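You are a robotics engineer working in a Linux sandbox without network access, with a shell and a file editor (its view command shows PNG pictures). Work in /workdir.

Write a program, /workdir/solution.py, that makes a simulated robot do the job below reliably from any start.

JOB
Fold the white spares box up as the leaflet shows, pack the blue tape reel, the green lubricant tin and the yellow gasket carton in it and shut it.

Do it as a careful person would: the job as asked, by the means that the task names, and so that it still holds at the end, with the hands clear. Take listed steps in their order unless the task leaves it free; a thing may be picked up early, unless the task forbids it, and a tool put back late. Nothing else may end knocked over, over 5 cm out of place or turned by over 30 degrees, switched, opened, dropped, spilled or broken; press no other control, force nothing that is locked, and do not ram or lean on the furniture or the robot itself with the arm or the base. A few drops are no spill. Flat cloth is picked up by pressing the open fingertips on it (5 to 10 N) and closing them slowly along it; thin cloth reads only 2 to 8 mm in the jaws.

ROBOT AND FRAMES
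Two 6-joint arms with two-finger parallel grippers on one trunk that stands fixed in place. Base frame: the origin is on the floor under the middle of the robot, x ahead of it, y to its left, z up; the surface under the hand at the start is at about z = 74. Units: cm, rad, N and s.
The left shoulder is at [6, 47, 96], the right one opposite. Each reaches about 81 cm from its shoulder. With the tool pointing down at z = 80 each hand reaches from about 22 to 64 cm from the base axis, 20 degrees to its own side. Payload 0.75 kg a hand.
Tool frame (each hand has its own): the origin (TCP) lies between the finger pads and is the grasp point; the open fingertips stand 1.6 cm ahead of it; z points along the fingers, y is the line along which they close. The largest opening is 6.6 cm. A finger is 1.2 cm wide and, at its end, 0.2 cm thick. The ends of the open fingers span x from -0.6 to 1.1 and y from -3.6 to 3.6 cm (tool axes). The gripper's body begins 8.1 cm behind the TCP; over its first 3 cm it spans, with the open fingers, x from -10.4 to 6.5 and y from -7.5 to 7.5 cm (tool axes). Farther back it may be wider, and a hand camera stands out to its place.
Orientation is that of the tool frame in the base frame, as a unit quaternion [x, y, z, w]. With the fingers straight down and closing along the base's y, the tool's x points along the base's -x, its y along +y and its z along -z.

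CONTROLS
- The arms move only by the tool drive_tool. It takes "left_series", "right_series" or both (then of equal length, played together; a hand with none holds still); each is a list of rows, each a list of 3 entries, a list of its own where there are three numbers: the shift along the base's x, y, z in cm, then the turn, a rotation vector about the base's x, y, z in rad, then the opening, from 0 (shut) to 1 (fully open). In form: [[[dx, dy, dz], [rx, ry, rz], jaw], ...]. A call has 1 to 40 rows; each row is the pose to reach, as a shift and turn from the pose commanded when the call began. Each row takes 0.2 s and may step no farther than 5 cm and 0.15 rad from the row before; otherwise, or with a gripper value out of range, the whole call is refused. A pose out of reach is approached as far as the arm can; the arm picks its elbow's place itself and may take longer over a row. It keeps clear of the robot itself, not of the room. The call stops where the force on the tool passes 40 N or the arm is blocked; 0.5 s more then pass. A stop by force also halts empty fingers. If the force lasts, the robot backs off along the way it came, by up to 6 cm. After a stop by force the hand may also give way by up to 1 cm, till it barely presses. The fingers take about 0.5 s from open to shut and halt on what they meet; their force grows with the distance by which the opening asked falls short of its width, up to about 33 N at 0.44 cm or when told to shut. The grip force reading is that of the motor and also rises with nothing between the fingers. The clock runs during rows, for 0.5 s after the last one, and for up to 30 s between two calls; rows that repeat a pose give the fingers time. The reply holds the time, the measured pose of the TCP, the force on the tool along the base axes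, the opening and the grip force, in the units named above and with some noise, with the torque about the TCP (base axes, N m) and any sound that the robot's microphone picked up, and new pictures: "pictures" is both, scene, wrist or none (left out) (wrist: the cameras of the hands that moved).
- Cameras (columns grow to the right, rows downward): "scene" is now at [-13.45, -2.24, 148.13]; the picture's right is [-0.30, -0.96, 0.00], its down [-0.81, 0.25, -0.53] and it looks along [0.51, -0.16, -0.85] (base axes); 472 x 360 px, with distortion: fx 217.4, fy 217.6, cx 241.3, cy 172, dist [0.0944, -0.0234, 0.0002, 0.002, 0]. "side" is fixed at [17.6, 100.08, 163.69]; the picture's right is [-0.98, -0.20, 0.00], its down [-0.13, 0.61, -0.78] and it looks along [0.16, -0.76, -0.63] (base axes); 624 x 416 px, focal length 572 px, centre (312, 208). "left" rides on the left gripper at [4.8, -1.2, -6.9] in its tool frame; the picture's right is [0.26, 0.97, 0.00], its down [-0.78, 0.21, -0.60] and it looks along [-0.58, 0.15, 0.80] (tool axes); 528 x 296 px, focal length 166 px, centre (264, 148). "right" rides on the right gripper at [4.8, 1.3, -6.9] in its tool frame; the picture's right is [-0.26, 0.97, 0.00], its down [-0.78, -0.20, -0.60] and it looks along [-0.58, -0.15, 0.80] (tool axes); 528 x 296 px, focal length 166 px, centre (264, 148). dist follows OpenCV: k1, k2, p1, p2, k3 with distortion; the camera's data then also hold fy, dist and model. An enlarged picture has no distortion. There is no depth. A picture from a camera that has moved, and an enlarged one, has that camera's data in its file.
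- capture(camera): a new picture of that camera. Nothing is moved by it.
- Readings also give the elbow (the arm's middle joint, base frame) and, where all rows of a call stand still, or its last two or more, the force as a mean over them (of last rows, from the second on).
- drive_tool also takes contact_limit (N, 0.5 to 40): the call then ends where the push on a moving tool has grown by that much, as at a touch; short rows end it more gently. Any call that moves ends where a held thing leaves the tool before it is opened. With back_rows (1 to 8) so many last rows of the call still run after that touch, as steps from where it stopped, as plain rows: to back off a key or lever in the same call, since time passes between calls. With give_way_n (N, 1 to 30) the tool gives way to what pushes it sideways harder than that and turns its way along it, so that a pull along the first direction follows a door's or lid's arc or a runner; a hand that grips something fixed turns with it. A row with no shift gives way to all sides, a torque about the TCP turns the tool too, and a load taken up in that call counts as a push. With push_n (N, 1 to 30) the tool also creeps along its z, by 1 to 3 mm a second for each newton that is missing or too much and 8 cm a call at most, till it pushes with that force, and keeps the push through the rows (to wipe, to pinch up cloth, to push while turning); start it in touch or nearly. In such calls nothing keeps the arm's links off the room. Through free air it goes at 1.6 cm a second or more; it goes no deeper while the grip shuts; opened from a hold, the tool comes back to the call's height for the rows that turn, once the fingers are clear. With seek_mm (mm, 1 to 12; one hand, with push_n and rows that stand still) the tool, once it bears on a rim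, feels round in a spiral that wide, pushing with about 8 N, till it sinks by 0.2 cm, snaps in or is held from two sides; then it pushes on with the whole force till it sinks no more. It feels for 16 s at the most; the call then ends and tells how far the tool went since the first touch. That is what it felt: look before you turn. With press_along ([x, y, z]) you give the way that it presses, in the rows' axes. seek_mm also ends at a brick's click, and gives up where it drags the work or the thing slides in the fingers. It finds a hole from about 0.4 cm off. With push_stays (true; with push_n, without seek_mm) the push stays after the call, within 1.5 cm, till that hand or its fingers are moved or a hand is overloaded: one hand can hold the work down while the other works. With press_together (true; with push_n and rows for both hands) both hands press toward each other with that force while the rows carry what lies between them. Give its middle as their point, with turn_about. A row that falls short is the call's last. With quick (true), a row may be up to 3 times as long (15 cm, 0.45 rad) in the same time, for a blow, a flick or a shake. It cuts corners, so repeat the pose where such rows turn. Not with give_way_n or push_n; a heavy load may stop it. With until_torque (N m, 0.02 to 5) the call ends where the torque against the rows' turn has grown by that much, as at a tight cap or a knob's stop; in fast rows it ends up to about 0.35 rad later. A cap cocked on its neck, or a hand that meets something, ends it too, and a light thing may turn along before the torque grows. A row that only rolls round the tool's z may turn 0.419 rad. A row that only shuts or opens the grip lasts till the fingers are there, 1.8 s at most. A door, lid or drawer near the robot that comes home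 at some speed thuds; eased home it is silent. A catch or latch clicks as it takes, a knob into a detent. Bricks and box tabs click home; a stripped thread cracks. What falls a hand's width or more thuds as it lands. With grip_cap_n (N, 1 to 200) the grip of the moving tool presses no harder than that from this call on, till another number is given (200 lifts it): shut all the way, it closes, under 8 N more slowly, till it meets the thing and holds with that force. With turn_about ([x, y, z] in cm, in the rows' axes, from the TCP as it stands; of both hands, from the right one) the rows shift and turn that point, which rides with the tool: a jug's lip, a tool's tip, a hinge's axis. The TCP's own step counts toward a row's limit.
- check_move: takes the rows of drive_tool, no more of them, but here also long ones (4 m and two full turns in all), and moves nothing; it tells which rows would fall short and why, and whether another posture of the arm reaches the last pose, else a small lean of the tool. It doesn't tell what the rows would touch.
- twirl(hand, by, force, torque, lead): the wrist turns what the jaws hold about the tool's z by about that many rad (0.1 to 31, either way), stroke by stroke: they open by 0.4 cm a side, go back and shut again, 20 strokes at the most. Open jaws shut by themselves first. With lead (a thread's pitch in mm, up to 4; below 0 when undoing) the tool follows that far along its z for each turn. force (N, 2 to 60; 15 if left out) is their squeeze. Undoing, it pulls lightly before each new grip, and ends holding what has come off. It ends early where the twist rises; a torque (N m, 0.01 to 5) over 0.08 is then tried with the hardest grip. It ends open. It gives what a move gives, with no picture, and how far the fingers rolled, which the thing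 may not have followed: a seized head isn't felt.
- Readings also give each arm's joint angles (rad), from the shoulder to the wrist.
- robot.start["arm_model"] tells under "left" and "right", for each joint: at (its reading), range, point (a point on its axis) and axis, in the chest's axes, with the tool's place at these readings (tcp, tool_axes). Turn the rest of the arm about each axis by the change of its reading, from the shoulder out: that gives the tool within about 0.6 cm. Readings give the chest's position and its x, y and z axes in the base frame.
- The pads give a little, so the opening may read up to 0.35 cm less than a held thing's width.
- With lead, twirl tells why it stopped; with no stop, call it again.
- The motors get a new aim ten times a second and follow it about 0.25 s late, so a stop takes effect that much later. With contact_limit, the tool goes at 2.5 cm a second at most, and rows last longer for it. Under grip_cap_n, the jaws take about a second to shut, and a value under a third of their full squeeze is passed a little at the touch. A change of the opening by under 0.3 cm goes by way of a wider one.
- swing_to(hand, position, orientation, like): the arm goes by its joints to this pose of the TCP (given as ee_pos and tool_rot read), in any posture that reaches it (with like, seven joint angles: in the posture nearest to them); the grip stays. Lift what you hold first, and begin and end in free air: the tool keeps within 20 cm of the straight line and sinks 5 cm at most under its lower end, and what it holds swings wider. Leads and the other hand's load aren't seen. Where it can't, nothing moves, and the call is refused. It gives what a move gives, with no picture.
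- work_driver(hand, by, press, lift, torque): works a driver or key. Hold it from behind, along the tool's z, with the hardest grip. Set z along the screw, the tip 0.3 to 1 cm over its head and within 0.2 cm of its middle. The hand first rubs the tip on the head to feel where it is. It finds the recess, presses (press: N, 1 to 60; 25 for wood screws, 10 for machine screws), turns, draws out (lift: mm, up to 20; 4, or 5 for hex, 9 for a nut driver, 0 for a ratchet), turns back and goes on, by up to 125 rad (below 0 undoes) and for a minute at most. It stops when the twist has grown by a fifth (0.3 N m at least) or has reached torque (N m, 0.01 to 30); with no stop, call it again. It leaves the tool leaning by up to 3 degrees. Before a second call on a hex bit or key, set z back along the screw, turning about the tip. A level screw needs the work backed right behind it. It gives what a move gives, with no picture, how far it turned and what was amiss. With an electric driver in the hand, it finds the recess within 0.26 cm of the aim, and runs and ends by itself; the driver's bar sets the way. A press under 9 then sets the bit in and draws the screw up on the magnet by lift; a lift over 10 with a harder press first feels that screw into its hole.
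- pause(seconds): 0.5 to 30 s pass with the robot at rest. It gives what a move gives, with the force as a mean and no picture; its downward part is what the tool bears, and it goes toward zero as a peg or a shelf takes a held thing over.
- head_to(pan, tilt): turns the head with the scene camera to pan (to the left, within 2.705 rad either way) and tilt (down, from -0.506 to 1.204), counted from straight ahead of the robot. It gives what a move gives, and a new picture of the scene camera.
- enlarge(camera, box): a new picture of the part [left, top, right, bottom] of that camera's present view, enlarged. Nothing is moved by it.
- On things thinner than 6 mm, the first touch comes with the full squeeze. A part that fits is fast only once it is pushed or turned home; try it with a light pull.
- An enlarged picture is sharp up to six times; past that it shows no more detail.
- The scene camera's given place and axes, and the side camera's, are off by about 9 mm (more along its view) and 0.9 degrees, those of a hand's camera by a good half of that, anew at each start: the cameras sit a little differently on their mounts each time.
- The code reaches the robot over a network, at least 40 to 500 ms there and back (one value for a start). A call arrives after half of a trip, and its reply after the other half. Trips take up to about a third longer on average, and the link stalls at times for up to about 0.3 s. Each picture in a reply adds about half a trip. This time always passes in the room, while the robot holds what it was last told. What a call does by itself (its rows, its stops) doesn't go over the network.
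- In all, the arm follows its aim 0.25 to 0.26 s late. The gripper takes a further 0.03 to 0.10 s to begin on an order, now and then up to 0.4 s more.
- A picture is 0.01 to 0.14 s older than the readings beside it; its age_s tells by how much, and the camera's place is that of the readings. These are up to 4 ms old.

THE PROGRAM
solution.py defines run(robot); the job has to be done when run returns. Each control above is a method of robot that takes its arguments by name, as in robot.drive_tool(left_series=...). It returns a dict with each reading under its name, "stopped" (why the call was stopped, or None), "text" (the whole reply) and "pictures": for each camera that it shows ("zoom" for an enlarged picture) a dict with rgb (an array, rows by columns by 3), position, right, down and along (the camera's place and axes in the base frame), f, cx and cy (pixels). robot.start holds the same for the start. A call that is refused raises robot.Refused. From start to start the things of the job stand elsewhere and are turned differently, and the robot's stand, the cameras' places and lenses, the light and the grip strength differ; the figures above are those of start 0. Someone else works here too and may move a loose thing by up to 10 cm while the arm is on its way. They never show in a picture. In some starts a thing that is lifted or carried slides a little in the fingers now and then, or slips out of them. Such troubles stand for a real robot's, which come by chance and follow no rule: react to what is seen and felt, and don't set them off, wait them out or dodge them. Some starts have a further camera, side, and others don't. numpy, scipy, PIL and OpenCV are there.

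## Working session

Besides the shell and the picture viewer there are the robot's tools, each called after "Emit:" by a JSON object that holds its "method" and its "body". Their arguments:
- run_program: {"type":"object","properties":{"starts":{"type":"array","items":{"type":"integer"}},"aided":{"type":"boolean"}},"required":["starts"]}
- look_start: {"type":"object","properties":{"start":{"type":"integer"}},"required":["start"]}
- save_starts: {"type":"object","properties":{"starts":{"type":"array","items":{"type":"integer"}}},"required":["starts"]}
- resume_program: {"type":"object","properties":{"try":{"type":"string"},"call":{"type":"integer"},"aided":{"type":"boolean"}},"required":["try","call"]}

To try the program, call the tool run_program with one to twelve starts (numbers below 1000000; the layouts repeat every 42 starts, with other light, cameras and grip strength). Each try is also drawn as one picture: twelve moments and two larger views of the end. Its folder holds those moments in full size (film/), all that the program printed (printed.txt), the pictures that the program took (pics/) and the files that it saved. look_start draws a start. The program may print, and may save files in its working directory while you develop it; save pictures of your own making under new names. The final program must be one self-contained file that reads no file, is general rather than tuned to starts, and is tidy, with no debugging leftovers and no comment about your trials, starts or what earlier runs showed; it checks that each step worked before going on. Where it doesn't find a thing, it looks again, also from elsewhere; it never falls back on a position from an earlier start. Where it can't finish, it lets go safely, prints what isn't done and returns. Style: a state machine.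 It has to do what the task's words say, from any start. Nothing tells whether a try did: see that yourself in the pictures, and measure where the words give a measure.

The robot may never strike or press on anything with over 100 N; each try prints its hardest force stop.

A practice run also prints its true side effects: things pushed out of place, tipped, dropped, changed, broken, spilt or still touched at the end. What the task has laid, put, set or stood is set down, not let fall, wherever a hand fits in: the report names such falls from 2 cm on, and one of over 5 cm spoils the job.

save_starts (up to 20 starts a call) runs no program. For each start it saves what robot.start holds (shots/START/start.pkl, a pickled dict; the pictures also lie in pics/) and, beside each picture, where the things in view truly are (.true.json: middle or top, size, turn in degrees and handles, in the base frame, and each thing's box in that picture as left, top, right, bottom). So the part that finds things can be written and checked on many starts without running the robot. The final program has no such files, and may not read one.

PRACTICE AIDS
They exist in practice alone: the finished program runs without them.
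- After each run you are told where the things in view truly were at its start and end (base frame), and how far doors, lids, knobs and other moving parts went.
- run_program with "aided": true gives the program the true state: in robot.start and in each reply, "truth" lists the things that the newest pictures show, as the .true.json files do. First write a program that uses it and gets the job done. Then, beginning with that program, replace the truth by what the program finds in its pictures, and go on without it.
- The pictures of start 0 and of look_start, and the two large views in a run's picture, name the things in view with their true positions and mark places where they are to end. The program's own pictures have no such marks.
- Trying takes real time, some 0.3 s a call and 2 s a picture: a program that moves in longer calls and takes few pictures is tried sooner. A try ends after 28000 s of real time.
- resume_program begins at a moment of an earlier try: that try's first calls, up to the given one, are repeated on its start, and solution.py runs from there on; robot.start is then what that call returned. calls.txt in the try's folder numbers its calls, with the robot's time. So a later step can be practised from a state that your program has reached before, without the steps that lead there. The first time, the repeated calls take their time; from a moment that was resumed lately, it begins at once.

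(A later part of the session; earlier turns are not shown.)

```bash
cd /workdir; cat src/job.py
```

```text
# ---------------------------------------------------------------- the things
CARRY_FORCE = 12.0
SLANTS = (0, 12, 24, 34, 44)


def hover(pose):
    """The pose from which the hand's camera sees all of a thing that is to be gripped in this one."""
    return back_off(pose, 7 / -pose[1][2, 2])


class Packer(Folder):
    def look_for(self, thing, near, within):
        """Looks with the head's camera closely at each patch of a thing's colour, and failing that with the hands' from above."""
        def view(place, reach):
            return self.cal.scene_view(self.enlarge(place + reach * np.array([U + V, U - V, V - U, -U - V])))

        wide = view(near, within)
        patches = [place + TABLE * UP for place, _ in thing.guesses(wide, thing.pixels(wide), near, within)]
        for place in sorted(patches, key=lambda place: self.gap(place[None], thing)[0] <= 0):
            if thing.find(view(place, 12), self.box, place, 5):
                return True
        for arm, place in ((self.right, (32, -8)), (self.left, (32, 12)), (self.right, (44, -20)), (self.left, (48, 18))):
            self.park(self.other(arm))
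            q = arm.posture(np.array([*place, TABLE + 22]), axes(lean(12, U), U))
            if q is not None:
                self.travel(arm, q, OPENING)
                if thing.find(arm.view(self.capture(arm)), self.box, near, 60):
                    return True
        return False

    def picks(self, thing, steepest):
        """The best ways to grip a thing: (cost, arm, poses, (heading, slant)); the fingers close across their heading."""
        middle, card = self.box.local(thing.place) + thing.size[2] / 2 * UP, self.box.outline()
        points, blocks = hand_shape(min(OPENING, thing.size[1] + 2.0))
        headings = np.radians(np.arange(0, 360, 20)) if thing.round else thing.yaw - self.box.yaw + np.array([0, np.pi])
        options = []
        for slant, heading, side, cant in product(SLANTS, headings, (1, -1), (0,) if thing.round else (0, 9, -9)):
            toward = turn(UP * heading) @ U
            R = turn(toward * np.radians(cant)) @ axes(lean(slant, toward), side * toward)
            pose = (middle + R[:, 2] * (thing.size[2] / 2 - 0.3 - 0.55 * abs(R[2, 0]) - 1.5 * abs(R[2, 1])) / -R[2, 2], R)
            if slant <= steepest and (slant or side > 0):
                tip, R = self.pose(*pose)
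                gap = min(self.gap(tip + points @ R.T, thing).min(), block_gap(card, (tip, R), blocks) + 0.4)
                cost = (slant / 20) ** 2 + abs(cant) / 3 + np.exp((0.8 - gap) / 0.35)
                options += [(cost, arm, [hover(pose), pose], (heading, slant)) for arm in (self.left, self.right)]
        return [pick for arm, slant in product((self.left, self.right), SLANTS)
                for pick in self.rank([o for o in options if o[1] is arm and o[3][1] == slant], card, 3, BODY)]

    def move(self, thing, targets, steepest=44):
        """Takes a thing to one of the targets: (cost, place in the base frame, the heading to set it down with or None)."""
        options, start = [], self.box.local(thing.place)
        for cost, arm, poses, (heading, slant), _ in self.picks(thing, steepest):
            shoulder = arm.points[0]
            near = []
            for target in sorted((t for t in targets if np.linalg.norm((t[1] - shoulder)[:2]) < 58 + 0.4 * slant), key=lambda t: t[0]):
                if len(near) < 8 and all(np.linalg.norm(target[1] - t[1]) > 2.5 for t in near):
                    near.append(target)
            for more, place, wanted in near:
                swing = np.arctan2(*(place - shoulder)[1::-1]) - np.arctan2(*(thing.place - shoulder)[1::-1])
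                turns = swing + np.array([0, 0.7, -0.7]) if wanted is None else wanted - self.box.yaw - heading + np.array([0, np.pi])
                for spin in (turns + np.pi) % (2 * np.pi) - np.pi:
                    def carried(part):
                        R = turn(UP * spin * part)
                        return start + part * (self.box.local(place) - start) + R @ (poses[1][0] - start), R @ poses[1][1]

                    way = [raised(carried(part), 4) for part in (0.2, 0.5, 0.8)] + [hover(carried(1)), carried(1)]
                    options.append((cost + more + 0.3 * abs(spin), arm, poses + way, (place, spin)))
        cost, arm, poses, (place, spin), _ = self.only(self.rank(options, self.box.outline(), 1, BODY), 'move the ' + thing.name)
        yield cost
        print('   move', thing.name, arm.hand, round(cost, 1), thing.place, '->', place, 'spin', round(spin, 2), (self.box.R @ poses[1][1])[:, 2])  #dev
        self.park(self.other(arm))
        self.travel(arm, arm.posture(*self.pose(*poses[0])), min(OPENING, thing.size[1] + 2.0))
        was, yaw = thing.place, thing.yaw
        seen = thing.find(arm.view(self.capture(arm)), self.box, was, 14)
        self.attempts[thing.name] = 0 if seen else self.attempts[thing.name] + 1
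        if self.attempts[thing.name] % 2:      # once the head's camera has found it again, that will do
            thing.place = None
            raise Failed(f'the {thing.name} is not where it was')
        self.check(thing)  #dev
        twist = 0.0 if thing.round else (thing.yaw - yaw + np.pi / 2) % np.pi - np.pi / 2
        if np.linalg.norm(thing.place - was) > 2.0 or abs(twist) > 0.25:
            raise Failed(f'the {thing.name} has moved')
        tip, R = self.pose(*poses[1])
        hold = turn(UP * twist) @ (tip - was), turn(UP * twist) @ R
        self.rig.move(arm, (thing.place + hold[0] + 2.4 * UP, hold[1]), step=2)
        self.rig.settle(arm)
        self.rig.move(arm, (thing.place + hold[0], None))
        self.rig.settle(arm, 0.2, 1)
        self.rig.grip(arm, 0, hold=3, grip_cap_n=CARRY_FORCE)
        self.log(arm)  #dev
        if abs(arm.width - thing.size[1] + 0.1) > 0.45:
            thing.place = None
            raise Failed(f'the {thing.name} was not gripped')
        self.rig.anchor(arm)
        self.bring(arm, thing, hold, place, spin - twist)

    def bring(self, arm, thing, hold, place, spin):
        """Carries a gripped thing no higher than it must go, sets it down and looks where it lies.

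        If the hand meets something it tries a higher way, and failing that it puts the thing back."""
        def pose(part, height):
            R = turn(UP * spin * part)
            return start + part * (place - start) + R @ hold[0] + height * UP, R @ hold[1]

        def lead(path, step):
            stopped = self.rig.follow(arm, path, step=step)
            if arm.width < thing.size[1] - 0.7:
                thing.place = None
                raise Failed(f'the {thing.name} slipped out of the fingers')
            self.rig.settle(arm, 0.15, 2)
            self.log(arm)  #dev
            return stopped

        start, card = thing.place, self.box.outline()
        parts = np.linspace(0, 1, int(np.linalg.norm(place - start) / 1.5) + 3)
        heights = []
        for at in start + parts[:, None] * (place - start):
            under = card[np.linalg.norm((card - at)[:, :2], axis=1) < thing.radius + 3.5, 2]
            crowded = self.gap(at[None], thing)[0] < thing.radius + 3.5 or self.box.holds(at)
            heights.append(max(under.max(initial=0) - at[2] + 1.2, Clutter.LOW + 0.4 if crowded else 2.0))
        up = self.rig.line(arm, [pose(0, heights[0])])
        way = up[-1:] + self.rig.line(arm, [pose(*stop) for stop in zip(parts, heights)], up[-1])
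        self.rig.line(arm, [pose(1, 0)], way[-1])      # fails, if it must, before the thing is lifted
        lead(up, 1.0)
        if lead(way, 1.6) and lead([lifted(arm.q, 12), lifted(way[-1], 12), way[-1]], 1.6):
            lead([lifted(arm.q, 6), lifted(way[0], 12), way[0]], 1.6)
            place, spin = start, 0.0
        lead(self.rig.line(arm, [pose(1, 2.3 if self.box.holds(place) else 1.2)]), 1.0)
        self.rig.move(arm, pose(1, 0), step=0.6)
        self.rig.bear(arm, -3 * UP)
        self.rig.grip(arm, min(OPENING, arm.width + 0.9), hold=2)
        self.rig.anchor(arm)
        self.rig.move(arm, (arm.tip - 2.5 * arm.R[:, 2], None), hover(pose(1, 0)), step=1.5, push=np.zeros(3))
        thing.place, thing.yaw = place, thing.yaw + spin
        if not thing.find(arm.view(self.capture(arm)), self.box, place, 14):
            thing.place = None
        self.check(thing)  #dev

    def free_places(self, thing):
        """Places on the table with room for a thing and the fingers, and how much room each has to spare."""
        places = map_points(self.box.origin[2])[::6, 20:-20:6][self.clutter.seen[::6, 20:-20:6]]
        hull = cv2.convexHull(self.box.outline()[:, :2].astype(np.float32))
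        card = [-cv2.pointPolygonTest(hull, (x, y), True) for x, y, _ in places]
        spare = np.minimum(self.gap(places, thing), card) - thing.radius - 1.8
        return places[spare > 0], spare[spare > 0]

    def slot(self, thing):
        """The place in the box near a thing's own at which it has most room."""
        best = (-np.inf,)
        for shift in product(np.arange(-1.5, 1.6, 0.25), repeat=2):
            place = np.r_[thing.slot + shift, CARD]
            rim = thing.solid(place, 0)
            gaps = [other.gap(self.box.world(rim)).min() for other in self.things
                    if other.inside and other.place is not None and other is not thing]
            best = max(best, (min(0.6, room_in_box(rim), *gaps) - 0.2 * np.linalg.norm(shift), *place))
        return self.box.world(best[1:])

    def packed(self, thing):
        """Whether it lies in the box, clear of the other things and of the ways of the wings and the tuck flap."""
        if not thing.inside:
            return False
        rim = thing.solid(thing.place, thing.yaw)
        earlier = [other.gap(rim).min() for other in self.things[:self.things.index(thing)]]
        return room_in_box(self.box.local(rim)) > -0.2 and min(earlier, default=0) > -0.35


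def room_in_box(points):
    return min(8.1 - np.abs(points[:, 0]).max(), points[:, 1].min() + 4.1, 5.6 - points[:, 1].max())


# ---------------------------------------------------------------- the job
# Spots (x, y, turn, tilt) at which both arms reach well for each stage, the better ones first.
def spots(xs, ys, turns):
    return [np.array([x, y, yaw, 0.0]) for yaw, y, x in product(turns, ys, xs)]


LENGTHWAYS = spots((35, 33, 31), (5, 8, 2), (-90, -75, -105))
CROSSWAYS = spots((47, 44, 50, 31), (7, 4), (0,))
FRONTWAYS = spots((34, 32), (5, 2, 9), (0, -10))
ROLLING = spots((35, 33), (2, 4, 0), (3, 12))
TIPPING = spots((33, 31), (3, 0, 6), (-30, -42))
TIPPED = spots((24,), (7.5,), (-69, -63, -75)) + spots((27,), (1, 4), (-50,)) + spots((25.5, 22.5), (7.5, 10, 4), (-69, -60))
SHUTTING = spots((35, 37, 33), (2, 4, 0), (-5,))
EARS = ('earFL', 'earFR', 'earBR', 'earBL')
LIFTED = 8


class Job(Packer):
    """The states. Each one judges the box as it was last seen, does one thing and names the state that follows."""
    seatings = 0

    def price(self, steps, spot=None):
        """What the dearest of the steps would cost with the box at this spot."""
        was, worst = self.box, 0.0
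        self.box = was if spot is None else was.at(*spot)
        try:
            base = self.card_cost(self.box)
            for step in steps:
                worst = max(worst, next(step())) if base + worst < self.too_dear else worst
            return base + worst
        except Failed:
            return np.inf
        finally:
            self.box = was

    def work(self, choices, spots, fair=5.0):
        """Does the first step of one of the choices if that can be done well here; else takes the box to a better spot."""
        astray = min(np.sum(((spot - self.box.spot) / [3, 3, 9, 10]) ** 2) for spot in spots)
        best = (self.too_dear, None, None)
        for spot, steps in product([None] * int(astray < fair) + spots, choices):
            cost = self.price(steps, spot) + (astray if spot is None else 0.0)
            print('      price', spot, round(cost, 1))  #dev
            if cost < best[0] - 1.0 and (spot is None or np.abs((spot - self.box.spot) / [1, 1, 3, 10]).max() > 1):
                best = (cost, spot, steps)
            if best[0] < fair:
                break
        _, spot, steps = best
        if steps is None:
            raise NoWay('there is no spot at which the hands reach')
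        self.do(steps[0]() if spot is None else self.carry(spot) if any(self.wall_grasps()) else self.drag(spot))

    def do(self, step):
        self.stale = True
        for _ in step:
            pass

    def flat_spots(self):
        yaw = self.box.spot[2]
        return [np.r_[spot[:2], yaw, 0] for spot in (LENGTHWAYS[:9] if abs(yaw + 90) < 45 else CROSSWAYS)]

    def route(self):
        """Points of the table that the card will sweep over."""
        def first_clear(spots, angles):
            box = Box(self.box.origin, 0, angles)
            return max(spots, key=lambda spot: min(2.5, self.clutter.gap(box.at(*spot).outline()).min()))

        sides = dict.fromkeys(('sideL', 'sideR') + EARS, 90)
        tray = dict(sides, front=90, top=90, inner=90)
        stages = [(self.flat_spots(), {}), (LENGTHWAYS, {}), (FRONTWAYS, sides), (ROLLING, dict(sides, front=20, top=40)), (TIPPING, tray),
                  (TIPPED, dict(tray, back=45)), (SHUTTING, dict(tray, back=45))]
        points, was = [], self.box.spot
        for spots, angles in stages:
            spot = first_clear(spots, angles)
            points += [Box(self.box.origin, 0, angles).at(*at).outline() for at in np.linspace(was, spot, 9)[2 * (not points):]]
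            was = spot
        return cKDTree(np.vstack(points)[:, :2])

    def survey(self):
        self.calibrate()
        middle = np.array([44, 0, TABLE])
        view = self.cal.scene_view(self.enlarge(middle + np.array(list(product((-22, 30), (-44, 52), (0,)))), 0))
        for thing in self.things:
            if not thing.find(view, self.box, middle, 42) and not self.look_for(thing, middle, 32):
                raise Failed(f'the {thing.name} is not to be seen')
            self.check(thing)  #dev
        self.clutter = Clutter(view, self.box, self.things)
        self.zone = self.route()
        return 'clear'

    def in_the_way(self, thing):
        return self.zone.query(thing.solid(thing.place, thing.yaw)[:, :2])[0].min() < 2.8

    def found(self, thing):
        if thing.place is None and not self.look_for(thing, np.array([44, -8, TABLE]), 42):
            raise Failed(f'the {thing.name} is not to be seen')
        return thing

    def clear(self):
        todo = [thing for thing in self.things if self.in_the_way(self.found(thing))]
        if not todo:
            return 'sides'
        thing = min(todo, key=lambda thing: np.linalg.norm(thing.place - self.right.points[0]))
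        places, spare = self.free_places(thing)
        reach = np.linalg.norm((places - self.right.points[0])[:, :2], axis=1)
        costs = (0.05 * np.linalg.norm(places - thing.place, axis=1) + np.maximum(reach - 54, 0) ** 2 / 25 + 2 * np.exp(-spare / 0.7)
                 + np.maximum(28 - reach, 0) / 2)
        aside = self.zone.query(places[:, :2])[0] - thing.radius - 3.6
        best = places[np.argmin(costs + 100 * (aside < 0))]
        costs = np.where(aside < 0, 9 + 0.15 * np.linalg.norm(places - best, axis=1) + np.exp(-spare), costs)
        self.do(self.move(thing, [(cost, place, None) for cost, place in zip(costs, places) if cost < self.too_dear]))
        return 'clear'

    def flap_steps(self, flap, fold, offsets=(0, 2, -2)):
        """A flap that has twice stayed flat when prised is pinched up first."""
        pinch = self.box.angles[flap.name] < LIFTED and self.attempts[flap.name] % 4 > 1
        return [partial(self.lift, flap, offsets)] * int(pinch) + [partial(fold, flap)]

    def sides(self):
        todo = [flap for flap in SIDES if self.box.angles[flap.name] < 84]
        if not todo:
            return 'ears'
        todo.sort(key=lambda flap: (self.box.angles[flap.name] < LIFTED, -(self.box.R @ flap.out)[0]))
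        self.work([self.flap_steps(flap, self.fold_side) for flap in todo], LENGTHWAYS if any(self.wall_grasps()) else self.flat_spots())
        return 'sides'

    def ears(self):
        todo = [name for name in EARS if self.box.angles[name] < 68]
        if not todo:
            return 'crease'
        self.work([[partial(self.fold_ear, todo[0])]], spots((37,), (5, 2, 8), (-90,)) + LENGTHWAYS)
        return 'ears'

    def crease(self):
        angles, tries = self.box.angles, self.attempts[CREASING]
        if angles['front'] > 8 and (angles['top'] + angles['inner'] > 23 or tries > 4):
            return 'front'
        started = angles['front'] + angles['top'] + angles['inner'] >= LIFTED + 3 * (tries % 2)
        first = self.fold_inner if self.attempts['inner'] % 3 == 2 else partial(self.lift, FRONT)
        self.work([[first] * (not started) + [self.crease_front]], FRONTWAYS)
        return 'crease'

    def rolled(self):
        """Whether the front wall stands, as it does only with its inner panel down; once its tabs have clicked the tray is fast."""
        if self.box.angles['front'] < 75 and not self.fixed:
            self.rig.clicks = 0
            return False
        tray = {**dict.fromkeys(('sideL', 'sideR', 'earFL', 'earFR'), 90), **ROLLED}
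        self.box.bend(tray)
        self.fixed = tray if self.rig.clicks else {}
        return True

    def front(self):
        if not self.rolled():
            self.seatings = 0
            self.work([[self.roll]], ROLLING, 13)
        elif not self.fixed and self.seatings < 2:
            self.seatings += 1
            self.do(self.seat())
        else:
            return 'back'
        return 'front'

    def back(self):
        if not self.rolled():
            return 'front'
        if self.box.angles['back'] > 33:
            self.box.bend({'earBL': 89, 'earBR': 89})
            return 'wings'
        self.work([[self.raise_back]], TIPPING)
        return 'back'

    def wings(self):
        todo = [flap for flap in WINGS if self.box.angles[flap.name] < 86]
        if not todo:
            return 'tuck'
        self.work([self.flap_steps(todo[0], self.fold_wing, (0,))], [spot + [0, 0, 0, self.box.angles['back']] for spot in TIPPED], 9)
        return 'wings'

    def tuck(self):
        if self.box.angles['tilt'] > 5:
            self.do(self.carry(SHUTTING[0]))
        elif self.box.angles['flap'] < 42:
            self.work([[self.fold_tuck]], SHUTTING)
        else:
            return 'pack'
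        return 'tuck'

    def pack(self):
        if np.abs((SHUTTING[0] - self.box.spot) / [3, 3, 10, 5]).max() > 1:
            self.do(self.carry(SHUTTING[0]))
            return 'pack'
        for thing in self.things:
            seen = copy(thing)
            if thing.inside and not seen.find(self.scene, self.box, self.box.origin, 10):
                thing.place = None
            elif thing.inside and (thing.place is None or np.linalg.norm(seen.place - thing.place) > 0.8):
                thing.place, thing.yaw, thing.inside = seen.place, seen.yaw, seen.inside
        thing = next((thing for thing in self.things if not self.packed(self.found(thing))), None)
        if thing is None:
            return 'close'
        step = self.move(thing, [(0.0, self.slot(thing), self.box.yaw)], 24)
        try:
            next(step)
        except Failed:
            places, spare = self.free_places(thing)
            costs = (0.3 * np.linalg.norm(places[:, :2] - [36, -16], axis=1) + 2 * np.exp(-spare / 0.7)
                     + 9 * (np.linalg.norm(places - thing.place, axis=1) < 4))
            step = self.move(thing, [(cost, place, None) for cost, place in zip(costs, places)])
        self.do(step)
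        return 'pack'

    def close(self):
        over = self.box.angles['back'] + self.box.angles['lid']
        if self.box.angles['back'] > 82 and over > 175:
            return 'done'
        if over > 150:
            self.do(self.press(folded(self.box.angles, 'lid', 0, 19, -0.1), 14, 'press the lid down', [SHUT]))
        else:
            self.work([[self.shut]], SHUTTING)
        return 'close'

    def withdraw(self):
        """Lets go of whatever the hands hold or press on and draws them back."""
        for arm in (self.left, self.right):
            self.rig.anchor(arm)
            if arm.tip[2] < TABLE + 16:
                self.rig.follow(arm, [arm.goal], width=min(OPENING, arm.width + 1.5), push=np.zeros(3), hold=2)
                self.leave(arm)


# state: (what it stands for, how many turns it may take)
STATES = {'survey': ('find the blank and the things', 3), 'clear': ('clear the work place', 14), 'sides': ('fold the sides up', 28),
          'ears': ('fold the ears in', 18), 'crease': (CREASING, 24), 'front': ('roll the front wall home', 18),
          'back': ('fold the back wall up', 9), 'wings': ('fold the wings in', 32),
          'tuck': ('fold the tuck flap in', 8), 'pack': ('pack the things', 20),
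          'close': (CLOSING, 12)}


def run(robot):
    job, state = begin(robot)  #dev
    job, state = Job(robot), 'survey'  #final
    turns = Counter()
    while state != 'done' and turns[state] < STATES[state][1]:
        turns[state] += 1
        try:
            if job.stale:
                job.look()
            job.turn(state)  #dev
            state, job.too_dear = getattr(job, state)(), TOO_DEAR
        except (Failed, robot.Refused) as trouble:
            print(f'Could not {STATES[state][0]}: {trouble}')
            if isinstance(trouble, NoWay):
                job.too_dear = min(3 * job.too_dear, 9 * TOO_DEAR)
            with suppress(Failed, robot.Refused):
                job.withdraw()
    with suppress(Failed, robot.Refused):
        job.park()
    left = [] if state == 'done' else [what for what, _ in list(STATES.values())[list(STATES).index(state):]]
    job.finish(state, turns)  #dev
    print('Not done: ' + '; '.join(left) if left else 'The box is folded, packed and shut.')
```

```bash
cd /workdir; cat src/work.py src/track.py
```

```text
# ---------------------------------------------------------------- working at the box
TOO_DEAR = 25.0      # what a move may cost in awkward postures and tight gaps


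def straddle(out, tilt, side, sway=0, swing=0):
    """Tool axes with the finger on this side of the tool toward `out`, and higher than the other by the tilt.

    The hand sways about the line of the tips and swings about the upright (degrees)."""
    t, s, w = np.radians([tilt, sway, swing])
    y = out * np.cos(t) + UP * np.sin(t)
    z = turn(y * s) @ (out * np.sin(t) - UP * np.cos(t))
    return turn(UP * w) @ np.c_[np.cross(side * y, z), side * y, z]


def finger_at(point, R, finger, width=OPENING):
    """The pose in which the fingertip on this side is at the point."""
    return point - finger * width / 2 * R[:, 1], R


def back_off(pose, by):
    return pose[0] - by * pose[1][:, 2], pose[1]


def raised(pose, by):
    return pose[0] + by * UP, pose[1]


def lifted(posture, by):
    """The posture with the hand about so many cm higher, by the shoulder alone."""
    return posture - by * np.array([0, 0.02, 0, 0, 0, 0])


class Bench:
    """The robot together with what it knows of the box. Places are in the box frame unless named otherwise."""

    def __init__(self, robot):
        self.robot = robot
        self.rig = Rig(robot)
        self.left, self.right = (self.rig.arms[h] for h in HANDS)
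        self.box = self.cal = self.clutter = self.scene = None
        self.things, self.views, self.attempts, self.too_dear = things(), {}, Counter(), TOO_DEAR
        self.chance = np.random.default_rng(0)
        self.outcomes, self.fixed, self.stale = [], {}, False      # what the last step may have done to the creases; those that are fast

    def rest(self, arm):
        """The posture in which an arm is out of the way and its camera looks at the work place from the side."""
        side = 1 if arm is self.left else -1
        return arm.posture(np.array([32, 2 + 36 * side, 105.0]), axes(lean(39, [0.1, -side]), [-0.1, side, 0]))

    def park(self, *arms):
        for arm in arms or (self.left, self.right):
            if np.abs(arm.goal - self.rest(arm)).max() > 0.15:
                self.travel(arm, self.rest(arm), OPENING)

    def capture(self, arm):
        return self.robot.capture(camera=arm.hand)['pictures'][arm.hand]

    def enlarge(self, points, margin=10, camera='scene'):
        px, size = self.views[camera].project(points), np.array(self.views[camera].rgb.shape[1::-1])
        low = np.clip(px.min(0) - margin, 0, size - 30)
        high = np.clip(px.max(0) + margin, low + 30, size)
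        return self.robot.enlarge(camera=camera, box=[int(v) for v in (*low, *high)])['pictures']['zoom']

    def sights(self, points, margin, arms):
        """Close views of these points from the head and from the hands at rest."""
        views = [self.cal.scene_view(self.enlarge(points, margin))]
        for arm in arms:
            if arm.hand not in self.views:
                self.views[arm.hand] = arm.view(self.capture(arm))
            views.append(arm.view(self.enlarge(points, margin, arm.hand), slack=(1.0, 0.03)))
        return [Sight(view, self.clutter) for view in views]

    def look(self):
        """Finds the box's place and creases anew; where it is not as expected, it looks again, more widely and for any state."""
        self.park()
        best = (0.45, None, None)
        for margin, wide, scattered in ((8, False, 0), (8, False, 0), (20, False, 60), (70, True, 0)):
            points = np.vstack([self.box.copy().bend(outcome).outline() for outcome in [{}] + self.outcomes])
            loose = [h for h in HINGES if abs(self.box.angles[h]) > 5 and h not in self.fixed]
            unsure = [h for h in HINGES if any(h in outcome for outcome in self.outcomes)] or loose
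            outcomes = (self.outcomes + [{h: self.box.angles[h] for h in loose}] * wide
                        + [{h: self.chance.uniform(*RANGES[h[:4]]) for h in unsure} for _ in range(scattered)])
            sights = self.sights(points, margin, (self.left, self.right) if outcomes else ())
            box, share = track(self.box, sights, outcomes, loose, wide)
            print('   track', wide, scattered, round(share, 2))  #dev
            if np.linalg.norm(box.origin - self.box.origin) > 5 and not wide:
                self.box = box if share > 0.4 else self.box
            elif share > best[0]:
                best = (share, box, sights[0].view)
            if best[0] > 0.55:
                break
        if best[1] is None:
            raise Failed('the box is not to be made out')
        self.box, self.scene, self.outcomes, self.stale = *best[1:], [], False

    def calibrate(self):
        rig = self.rig
        self.park()
        self.views = {'scene': View(rig.take(self.robot.head_to(pan=0.25, tilt=0.95))['pictures']['scene'])}
        self.box, score = find_blank(self.views['scene'])
        outline = np.c_[SAMPLES[:, 1:3], np.zeros(len(SAMPLES))]
        self.cal = cal = Calibration(rig, self.box, self.enlarge(self.box.world(outline)))
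        cal.refine([0])
        for arm in rig.arms.values():
            mounts = []
            for q in cal.postures(arm, 5):
                rig.follow(arm, [q], step=3.5, hold=1, pictures='wrist')
                cal.add(arm, rig.reply['pictures'][arm.hand])
                if len(mounts) < 2:
                    pic = self.robot.enlarge(camera=arm.hand, box=[164, 60, 364, 172])['pictures']['zoom']
                    mount, share = camera_on_fingers(arm, pic)
                    if share > 0.85:
                        mounts.append(mount)
                        cal.fingers[arm.hand] = np.mean(mounts, 0)
                cal.refine([len(cal.shots) - 1])
            self.park(arm)
        report = cal.refine()
        print(report)  #dev

    # -- poses in the box frame
    def pose(self, tip, R=None):
        return self.box.world(tip), None if R is None else self.box.R @ R

    def tip(self, arm, finger=0):
        return self.box.local(arm.finger(finger))

    def other(self, arm):
        return self.right if arm is self.left else self.left

    def gap(self, points, but=None):
        """How far points of the base frame are from the clutter and from the things that lie outside the box."""
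        if self.clutter is None:
            return np.full(len(points), np.inf)
        others = [thing for thing in self.things if thing is not but and thing.place is not None and not thing.inside]
        return np.min([thing.gap(points) for thing in others + [self.clutter]], 0)

    def card_cost(self, *boxes):
        """What it costs to have the box lie like this, near the clutter or the robot's stand."""
        points = np.vstack([box.outline() for box in boxes])
        stand = np.maximum(points[:, 0] - STAND_EDGE + 2.0, TABLE + 3.0 - points[:, 2])
        return np.exp((1.2 - min(self.gap(points).min(), stand.min())) / 0.6)

    def hand_cost(self, poses, card, shape=HAND):
        """What it costs to have the hand in these poses, near the table, the stand, the clutter or the card's points."""
        poses = [self.pose(*pose) for pose in poses]
        around = self.gap(np.vstack([tip + shape @ R.T for tip, R in poses])).min()
        return np.exp((1.0 - min(around + 0.3, *(min(clearance(*pose), block_gap(card, pose)) for pose in poses))) / 0.35)

    def arm_cost(self, arm, poses):
        """How badly the arm would do with these poses, and its postures in them."""
        path = [arm.posture(*self.pose(*poses[0]))]
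        for pose in poses[1:]:
            path.append(None if path[-1] is None else arm.solve(*self.pose(*pose), path[-1]))
        if path[-1] is None:
            return np.inf, None
        q = np.array(path)
        margins = np.abs(arm.limits - q[..., None]).min(2) / [0.05, 0.06, 0.1, 0.2, 0.1, 0.3]
        costs = (3 * np.exp(-margins).sum(1) + np.exp((0.65 - q[:, 2]) / 0.15) + np.exp((0.3 - np.abs(q[:, 4])) / 0.1)
                 + (q[:, 3] / 2) ** 2)
        return costs.max() + 0.5 * np.abs(np.diff(q[:, 3])).sum(), q

    def rank(self, options, card, count=1, shape=HAND):
        """The cheapest of the options (cost, arm, poses, choice), each as (cost, arm, poses, choice, postures)."""
        options = sorted(((cost + self.hand_cost(poses, card, shape), *rest, poses, choice) for cost, *rest, poses, choice in options),
                         key=lambda o: o[0])
        best = []
        for cost, arm, poses, choice in options:
            if cost > (best[-1][0] if len(best) == count else self.too_dear):
                break
            more, path = self.arm_cost(arm, poses)
            if cost + more < self.too_dear:
                best = sorted(best + [(cost + more, arm, poses, choice, path)], key=lambda o: o[0])[:count]
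        return best

    def arm_gap(self, arm, q, width, other_q, other_width):
        """How far two arms in these postures stay apart."""
        a, b = arm.forward(q), self.other(arm).forward(other_q)
        forearms = [np.linspace(m[2][2], m[2][4], 9) for m in (a, b)]
        return min(hand_gap(a[:2], width, b[:2], other_width), block_gap(forearms[0], b[:2]) - 4, block_gap(forearms[1], a[:2]) - 4,
                   np.linalg.norm(forearms[0][:, None] - forearms[1], axis=2).min() - 8)

    def room(self, arm, q, width, card):
        """How far the arm in this posture stays from everything."""
        other, pose = self.other(arm), arm.forward(q)[:2]
        return min(clearance(*pose), block_gap(card, pose, np.vstack([BLOCKS, finger_blocks(width)])), pose[0][2] - TABLE - 2.5,
                   self.gap(pose[0] + HAND @ pose[1].T).min(), self.arm_gap(arm, q, width, other.q, other.width))

    def travel(self, arm, q, width=None):
        """Goes by the joints to a posture in free air, by way of higher ones if need be."""
        width = arm.jaw * OPENING if width is None else width
        card = self.box.outline() if self.box else np.zeros((1, 3))
        wide = max(width, arm.width)

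        ways = [[q]] + [[lifted(arm.goal, by), lifted(q, by), q] for by in (5, 10, 18)]
        ways += [[lifted(arm.goal, by), self.rest(arm), lifted(q, by), q] for by in (0, 10)]
        needed = min(1.5, self.room(arm, q, wide, card) - 0.3, self.room(arm, arm.goal, wide, card) - 0.3)
        best = (-np.inf, None)
        for way in ways:
            stops = [arm.goal] + way
            room = min(self.room(arm, p, wide, card) for a, b in zip(stops, stops[1:])
                       for p in np.linspace(a, b, int(np.abs(b - a).max() / 0.1) + 2))
            best = max(best, (room, way), key=lambda b: b[0])
            if room >= needed:
                break
        if best[0] < 0.8: print('   travel via', len(best[1]), round(best[0], 1), round(needed, 1))  #dev
        stopped = self.rig.follow(arm, best[1], step=3.5, width=width, push=np.zeros(3), hold=1)
        self.rig.anchor(arm)
        if stopped:
            raise Failed(f'the {arm.hand} hand met something on its way')

    def go(self, arm, *poses, **options):
        return self.rig.move(arm, *[self.pose(*pose) for pose in poses], **options)

    def trace(self, arm, poses, widths=None, pushes=None, **options):
        """Goes through poses that lie close together, each with its opening and push."""
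        path = [arm.goal]
        for pose in poses:
            path.append(self.rig.line(arm, [self.pose(*pose)], path[-1])[-1])
        return self.rig.follow(arm, path[1:], width=widths, push=None if pushes is None else pushes @ self.box.R.T, **options)

    def together(self, *moves):
        """Takes each (arm, pose, push) a short way at the same time."""
        return self.rig.play({arm: self.rig.rows(arm, self.rig.line(arm, [self.pose(*pose)]), arm.jaw * OPENING, self.box.R @ push, 0.5)
                              for arm, pose, push in moves})

    def bear(self, arm, force, finger=0, **options):
        return self.rig.bear(arm, self.box.R @ np.array(force, float), finger, **options)

    def leave(self, arm, by=6.0):
        """Draws the hand back along its fingers and up; where the wrist allows no more, the shoulder lifts it."""
        self.rig.anchor(arm)
        path, back = [arm.goal], -arm.R[:, 2]
        with suppress(Failed):
            for place in np.linspace(0.5 * (UP + back), by * (0.6 * UP + 0.7 * back), 5):
                path += self.rig.line(arm, [(arm.tip + place, None)], path[-1])
        short = (arm.tip + by * (0.6 * UP + 0.7 * back) - arm.forward(path[-1])[0])[2]
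        self.rig.follow(arm, path[1:] + [lifted(path[-1], short)], step=2, push=np.zeros(3))


# ---------------------------------------------------------------- following the box
RANGES = {'side': (-2, 106), 'earB': (-56, 118), 'earF': (-56, 118), 'fron': (-2, 94), 'top': (-2, 102), 'inne': (-2, 108),
          'back': (-2, 94), 'lid': (-10, 100), 'wing': (-2, 116), 'flap': (-2, 98)}
EDGE_ODDS = np.array([[0.3, 4.0], [0.45, 3.0], [0.75, 1.6]])      # by kind of edge: if none is seen, and more for a clear one
SLIDING = (3, 3, 1e-3, 1e-5, 1e-5, 0.1)


class Sight:
    """What one picture says about the box: its edges, and a map of the table that tells card (+) from wood (-)."""

    def __init__(self, view, clutter):
        self.view, view.wood_edge = view, clutter.wood_edge
        self.near_clutter = clutter.low < 0.5
        self.chart()

    def chart(self):
        view, points = self.view, map_points(TABLE)
        px = view.project(points)
        light, brown, hidden = (view.sample(image, px) for image in (view.light - view.white, view.brown - view.tint, view.hidden))
        grey = np.clip((0.3 - brown) / 0.1, -1, 1)
        card = np.where(points[..., 1] > view.wood_edge + 1, grey, np.minimum(grey, np.clip((light + 0.3) / 0.1, -0.1, 1)))
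        ahead = (points - view.eye) @ view.R[:, 2] > 2
        self.card = (card * (view.inside(px) & ahead & (hidden < 0.5) & ~self.near_clutter)).astype(np.float32)

    def shape(self, box):
        """The cells of the map that the box hides."""
        mask = np.zeros(self.card.shape, np.uint8)
        for name, (R, t) in panel_frames(box.angles).items():
            corners = np.c_[PANELS[name][3], np.full(len(PANELS[name][3]), CARD / 2)] @ R.T + t
            cells = map_cells(self.view.on_table(box.world(corners)))[:, ::-1]
            cv2.fillPoly(mask, [np.round(16 * cells).astype(np.int32)], 1, shift=4)
        return mask

    def place(self, box, turns, within):
        """The box slid by up to so many cm and turned by one of the turns so that it covers most card, and that area."""
        best, far = (-np.inf, None), int(within / MAP_STEP)
        card = np.pad(self.card, far)
        for by in turns:
            there = box.at(*box.spot + [0, 0, by, 0])
            mask = self.shape(there)
            j, i, width, height = cv2.boundingRect(mask)
            area = cv2.matchTemplate(card[i:i + height + 2 * far, j:j + width + 2 * far], mask[i:i + height, j:j + width].astype(np.float32), cv2.TM_CCORR)
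            cell = np.unravel_index(np.argmax(area), area.shape)
            there.origin[:2] += (np.array(cell) - far) * MAP_STEP
            best = max(best, (area[cell] * MAP_STEP ** 2 - 0.05 * abs(by), there), key=lambda b: b[0])
        return best

    def support(self, box, panels=ALL_PANELS, spread=1.0):
        """The log of the odds that the picture shows the box like this."""
        _, _, px, normal, kind = visible_edges(box, self.view, panels)
        score, offset = edge_scores(self.view, px, normal, kind, int(2 * spread) + 2)
        clear = (score * np.exp(-0.5 * (offset / spread) ** 2)).max(1)
        return np.log(EDGE_ODDS[kind, 0] + EDGE_ODDS[kind, 1] * clear).sum() + 1.5 * MAP_STEP ** 2 * self.card[self.shape(box) > 0].sum()


def track(box, sights, outcomes, loose, wide=False):
    """The box as the sights show it, the head's first, and the share of its edges found.

    The outcomes are the sets of angles that are expected; the loose creases may have given a little."""
    scene, unsure = sights[0], [h for h in HINGES if any(h in outcome for outcome in outcomes)]
    guesses = [box.copy().bend(outcome) for outcome in outcomes] + [box]
    if box.angles['back'] > 20:
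        guesses.append(box.at(*box.spot[:3], 0 if box.angles['tilt'] else box.angles['back']))
    turns, within = (np.arange(-180, 180, 5), 24) if wide else (np.arange(-16, 17, 4), 11)
    _, found = max((scene.place(guess, turns, within) for guess in guesses), key=lambda b: b[0])
    steady = np.all([found.moved_by(h) == 0 for h in unsure] + [ALL_PANELS], 0)
    giving = {h: 3.0 for h in loose if h not in unsure}
    fit(found, [scene.view], SLIDING, giving, reach=1.2, rounds=9, panels=steady)
    used = [scene]
    for sight in sights[1:]:
        share, count, _ = fit(found.copy(), [sight.view], reach=2.0, rounds=11, panels=steady)
        if share > 0.5 and count > 30:
            sight.chart()
            used.append(sight)

    def odds(trial, panels=ALL_PANELS, spread=1.0):
        surprise = sum(min(3.0, *(((trial.angles[h] - guess.angles[h]) / 8) ** 2 / 2 for guess in guesses)) for h in unsure)
        return sum(sight.support(trial, panels, spread) for sight in used) - surprise

    def scanned(trial):
        for hinge in unsure * min(2, len(unsure)):
            trials = [trial] + [trial.copy().bend({hinge: a}) for a in np.arange(*RANGES[hinge[:4]], 4.0)]
            trial = max(trials, key=lambda t: odds(t, trial.moved_by(hinge) != 0, 1.4))
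        return trial

    starts = sorted((found.copy().bend({h: guess.angles[h] for h in unsure}) for guess in guesses), key=lambda t: -odds(t, spread=2.5))
    trials = [scanned(start) for start in starts[:1 + (len(unsure) > 1)]]
    shares = [fit(trial, [sight.view for sight in used], SLIDING, {**giving, **dict.fromkeys(unsure, 5.0)}, 0.5, 9)[0] for trial in trials]
    return max(zip(trials, shares), key=lambda pair: odds(pair[0]))
```

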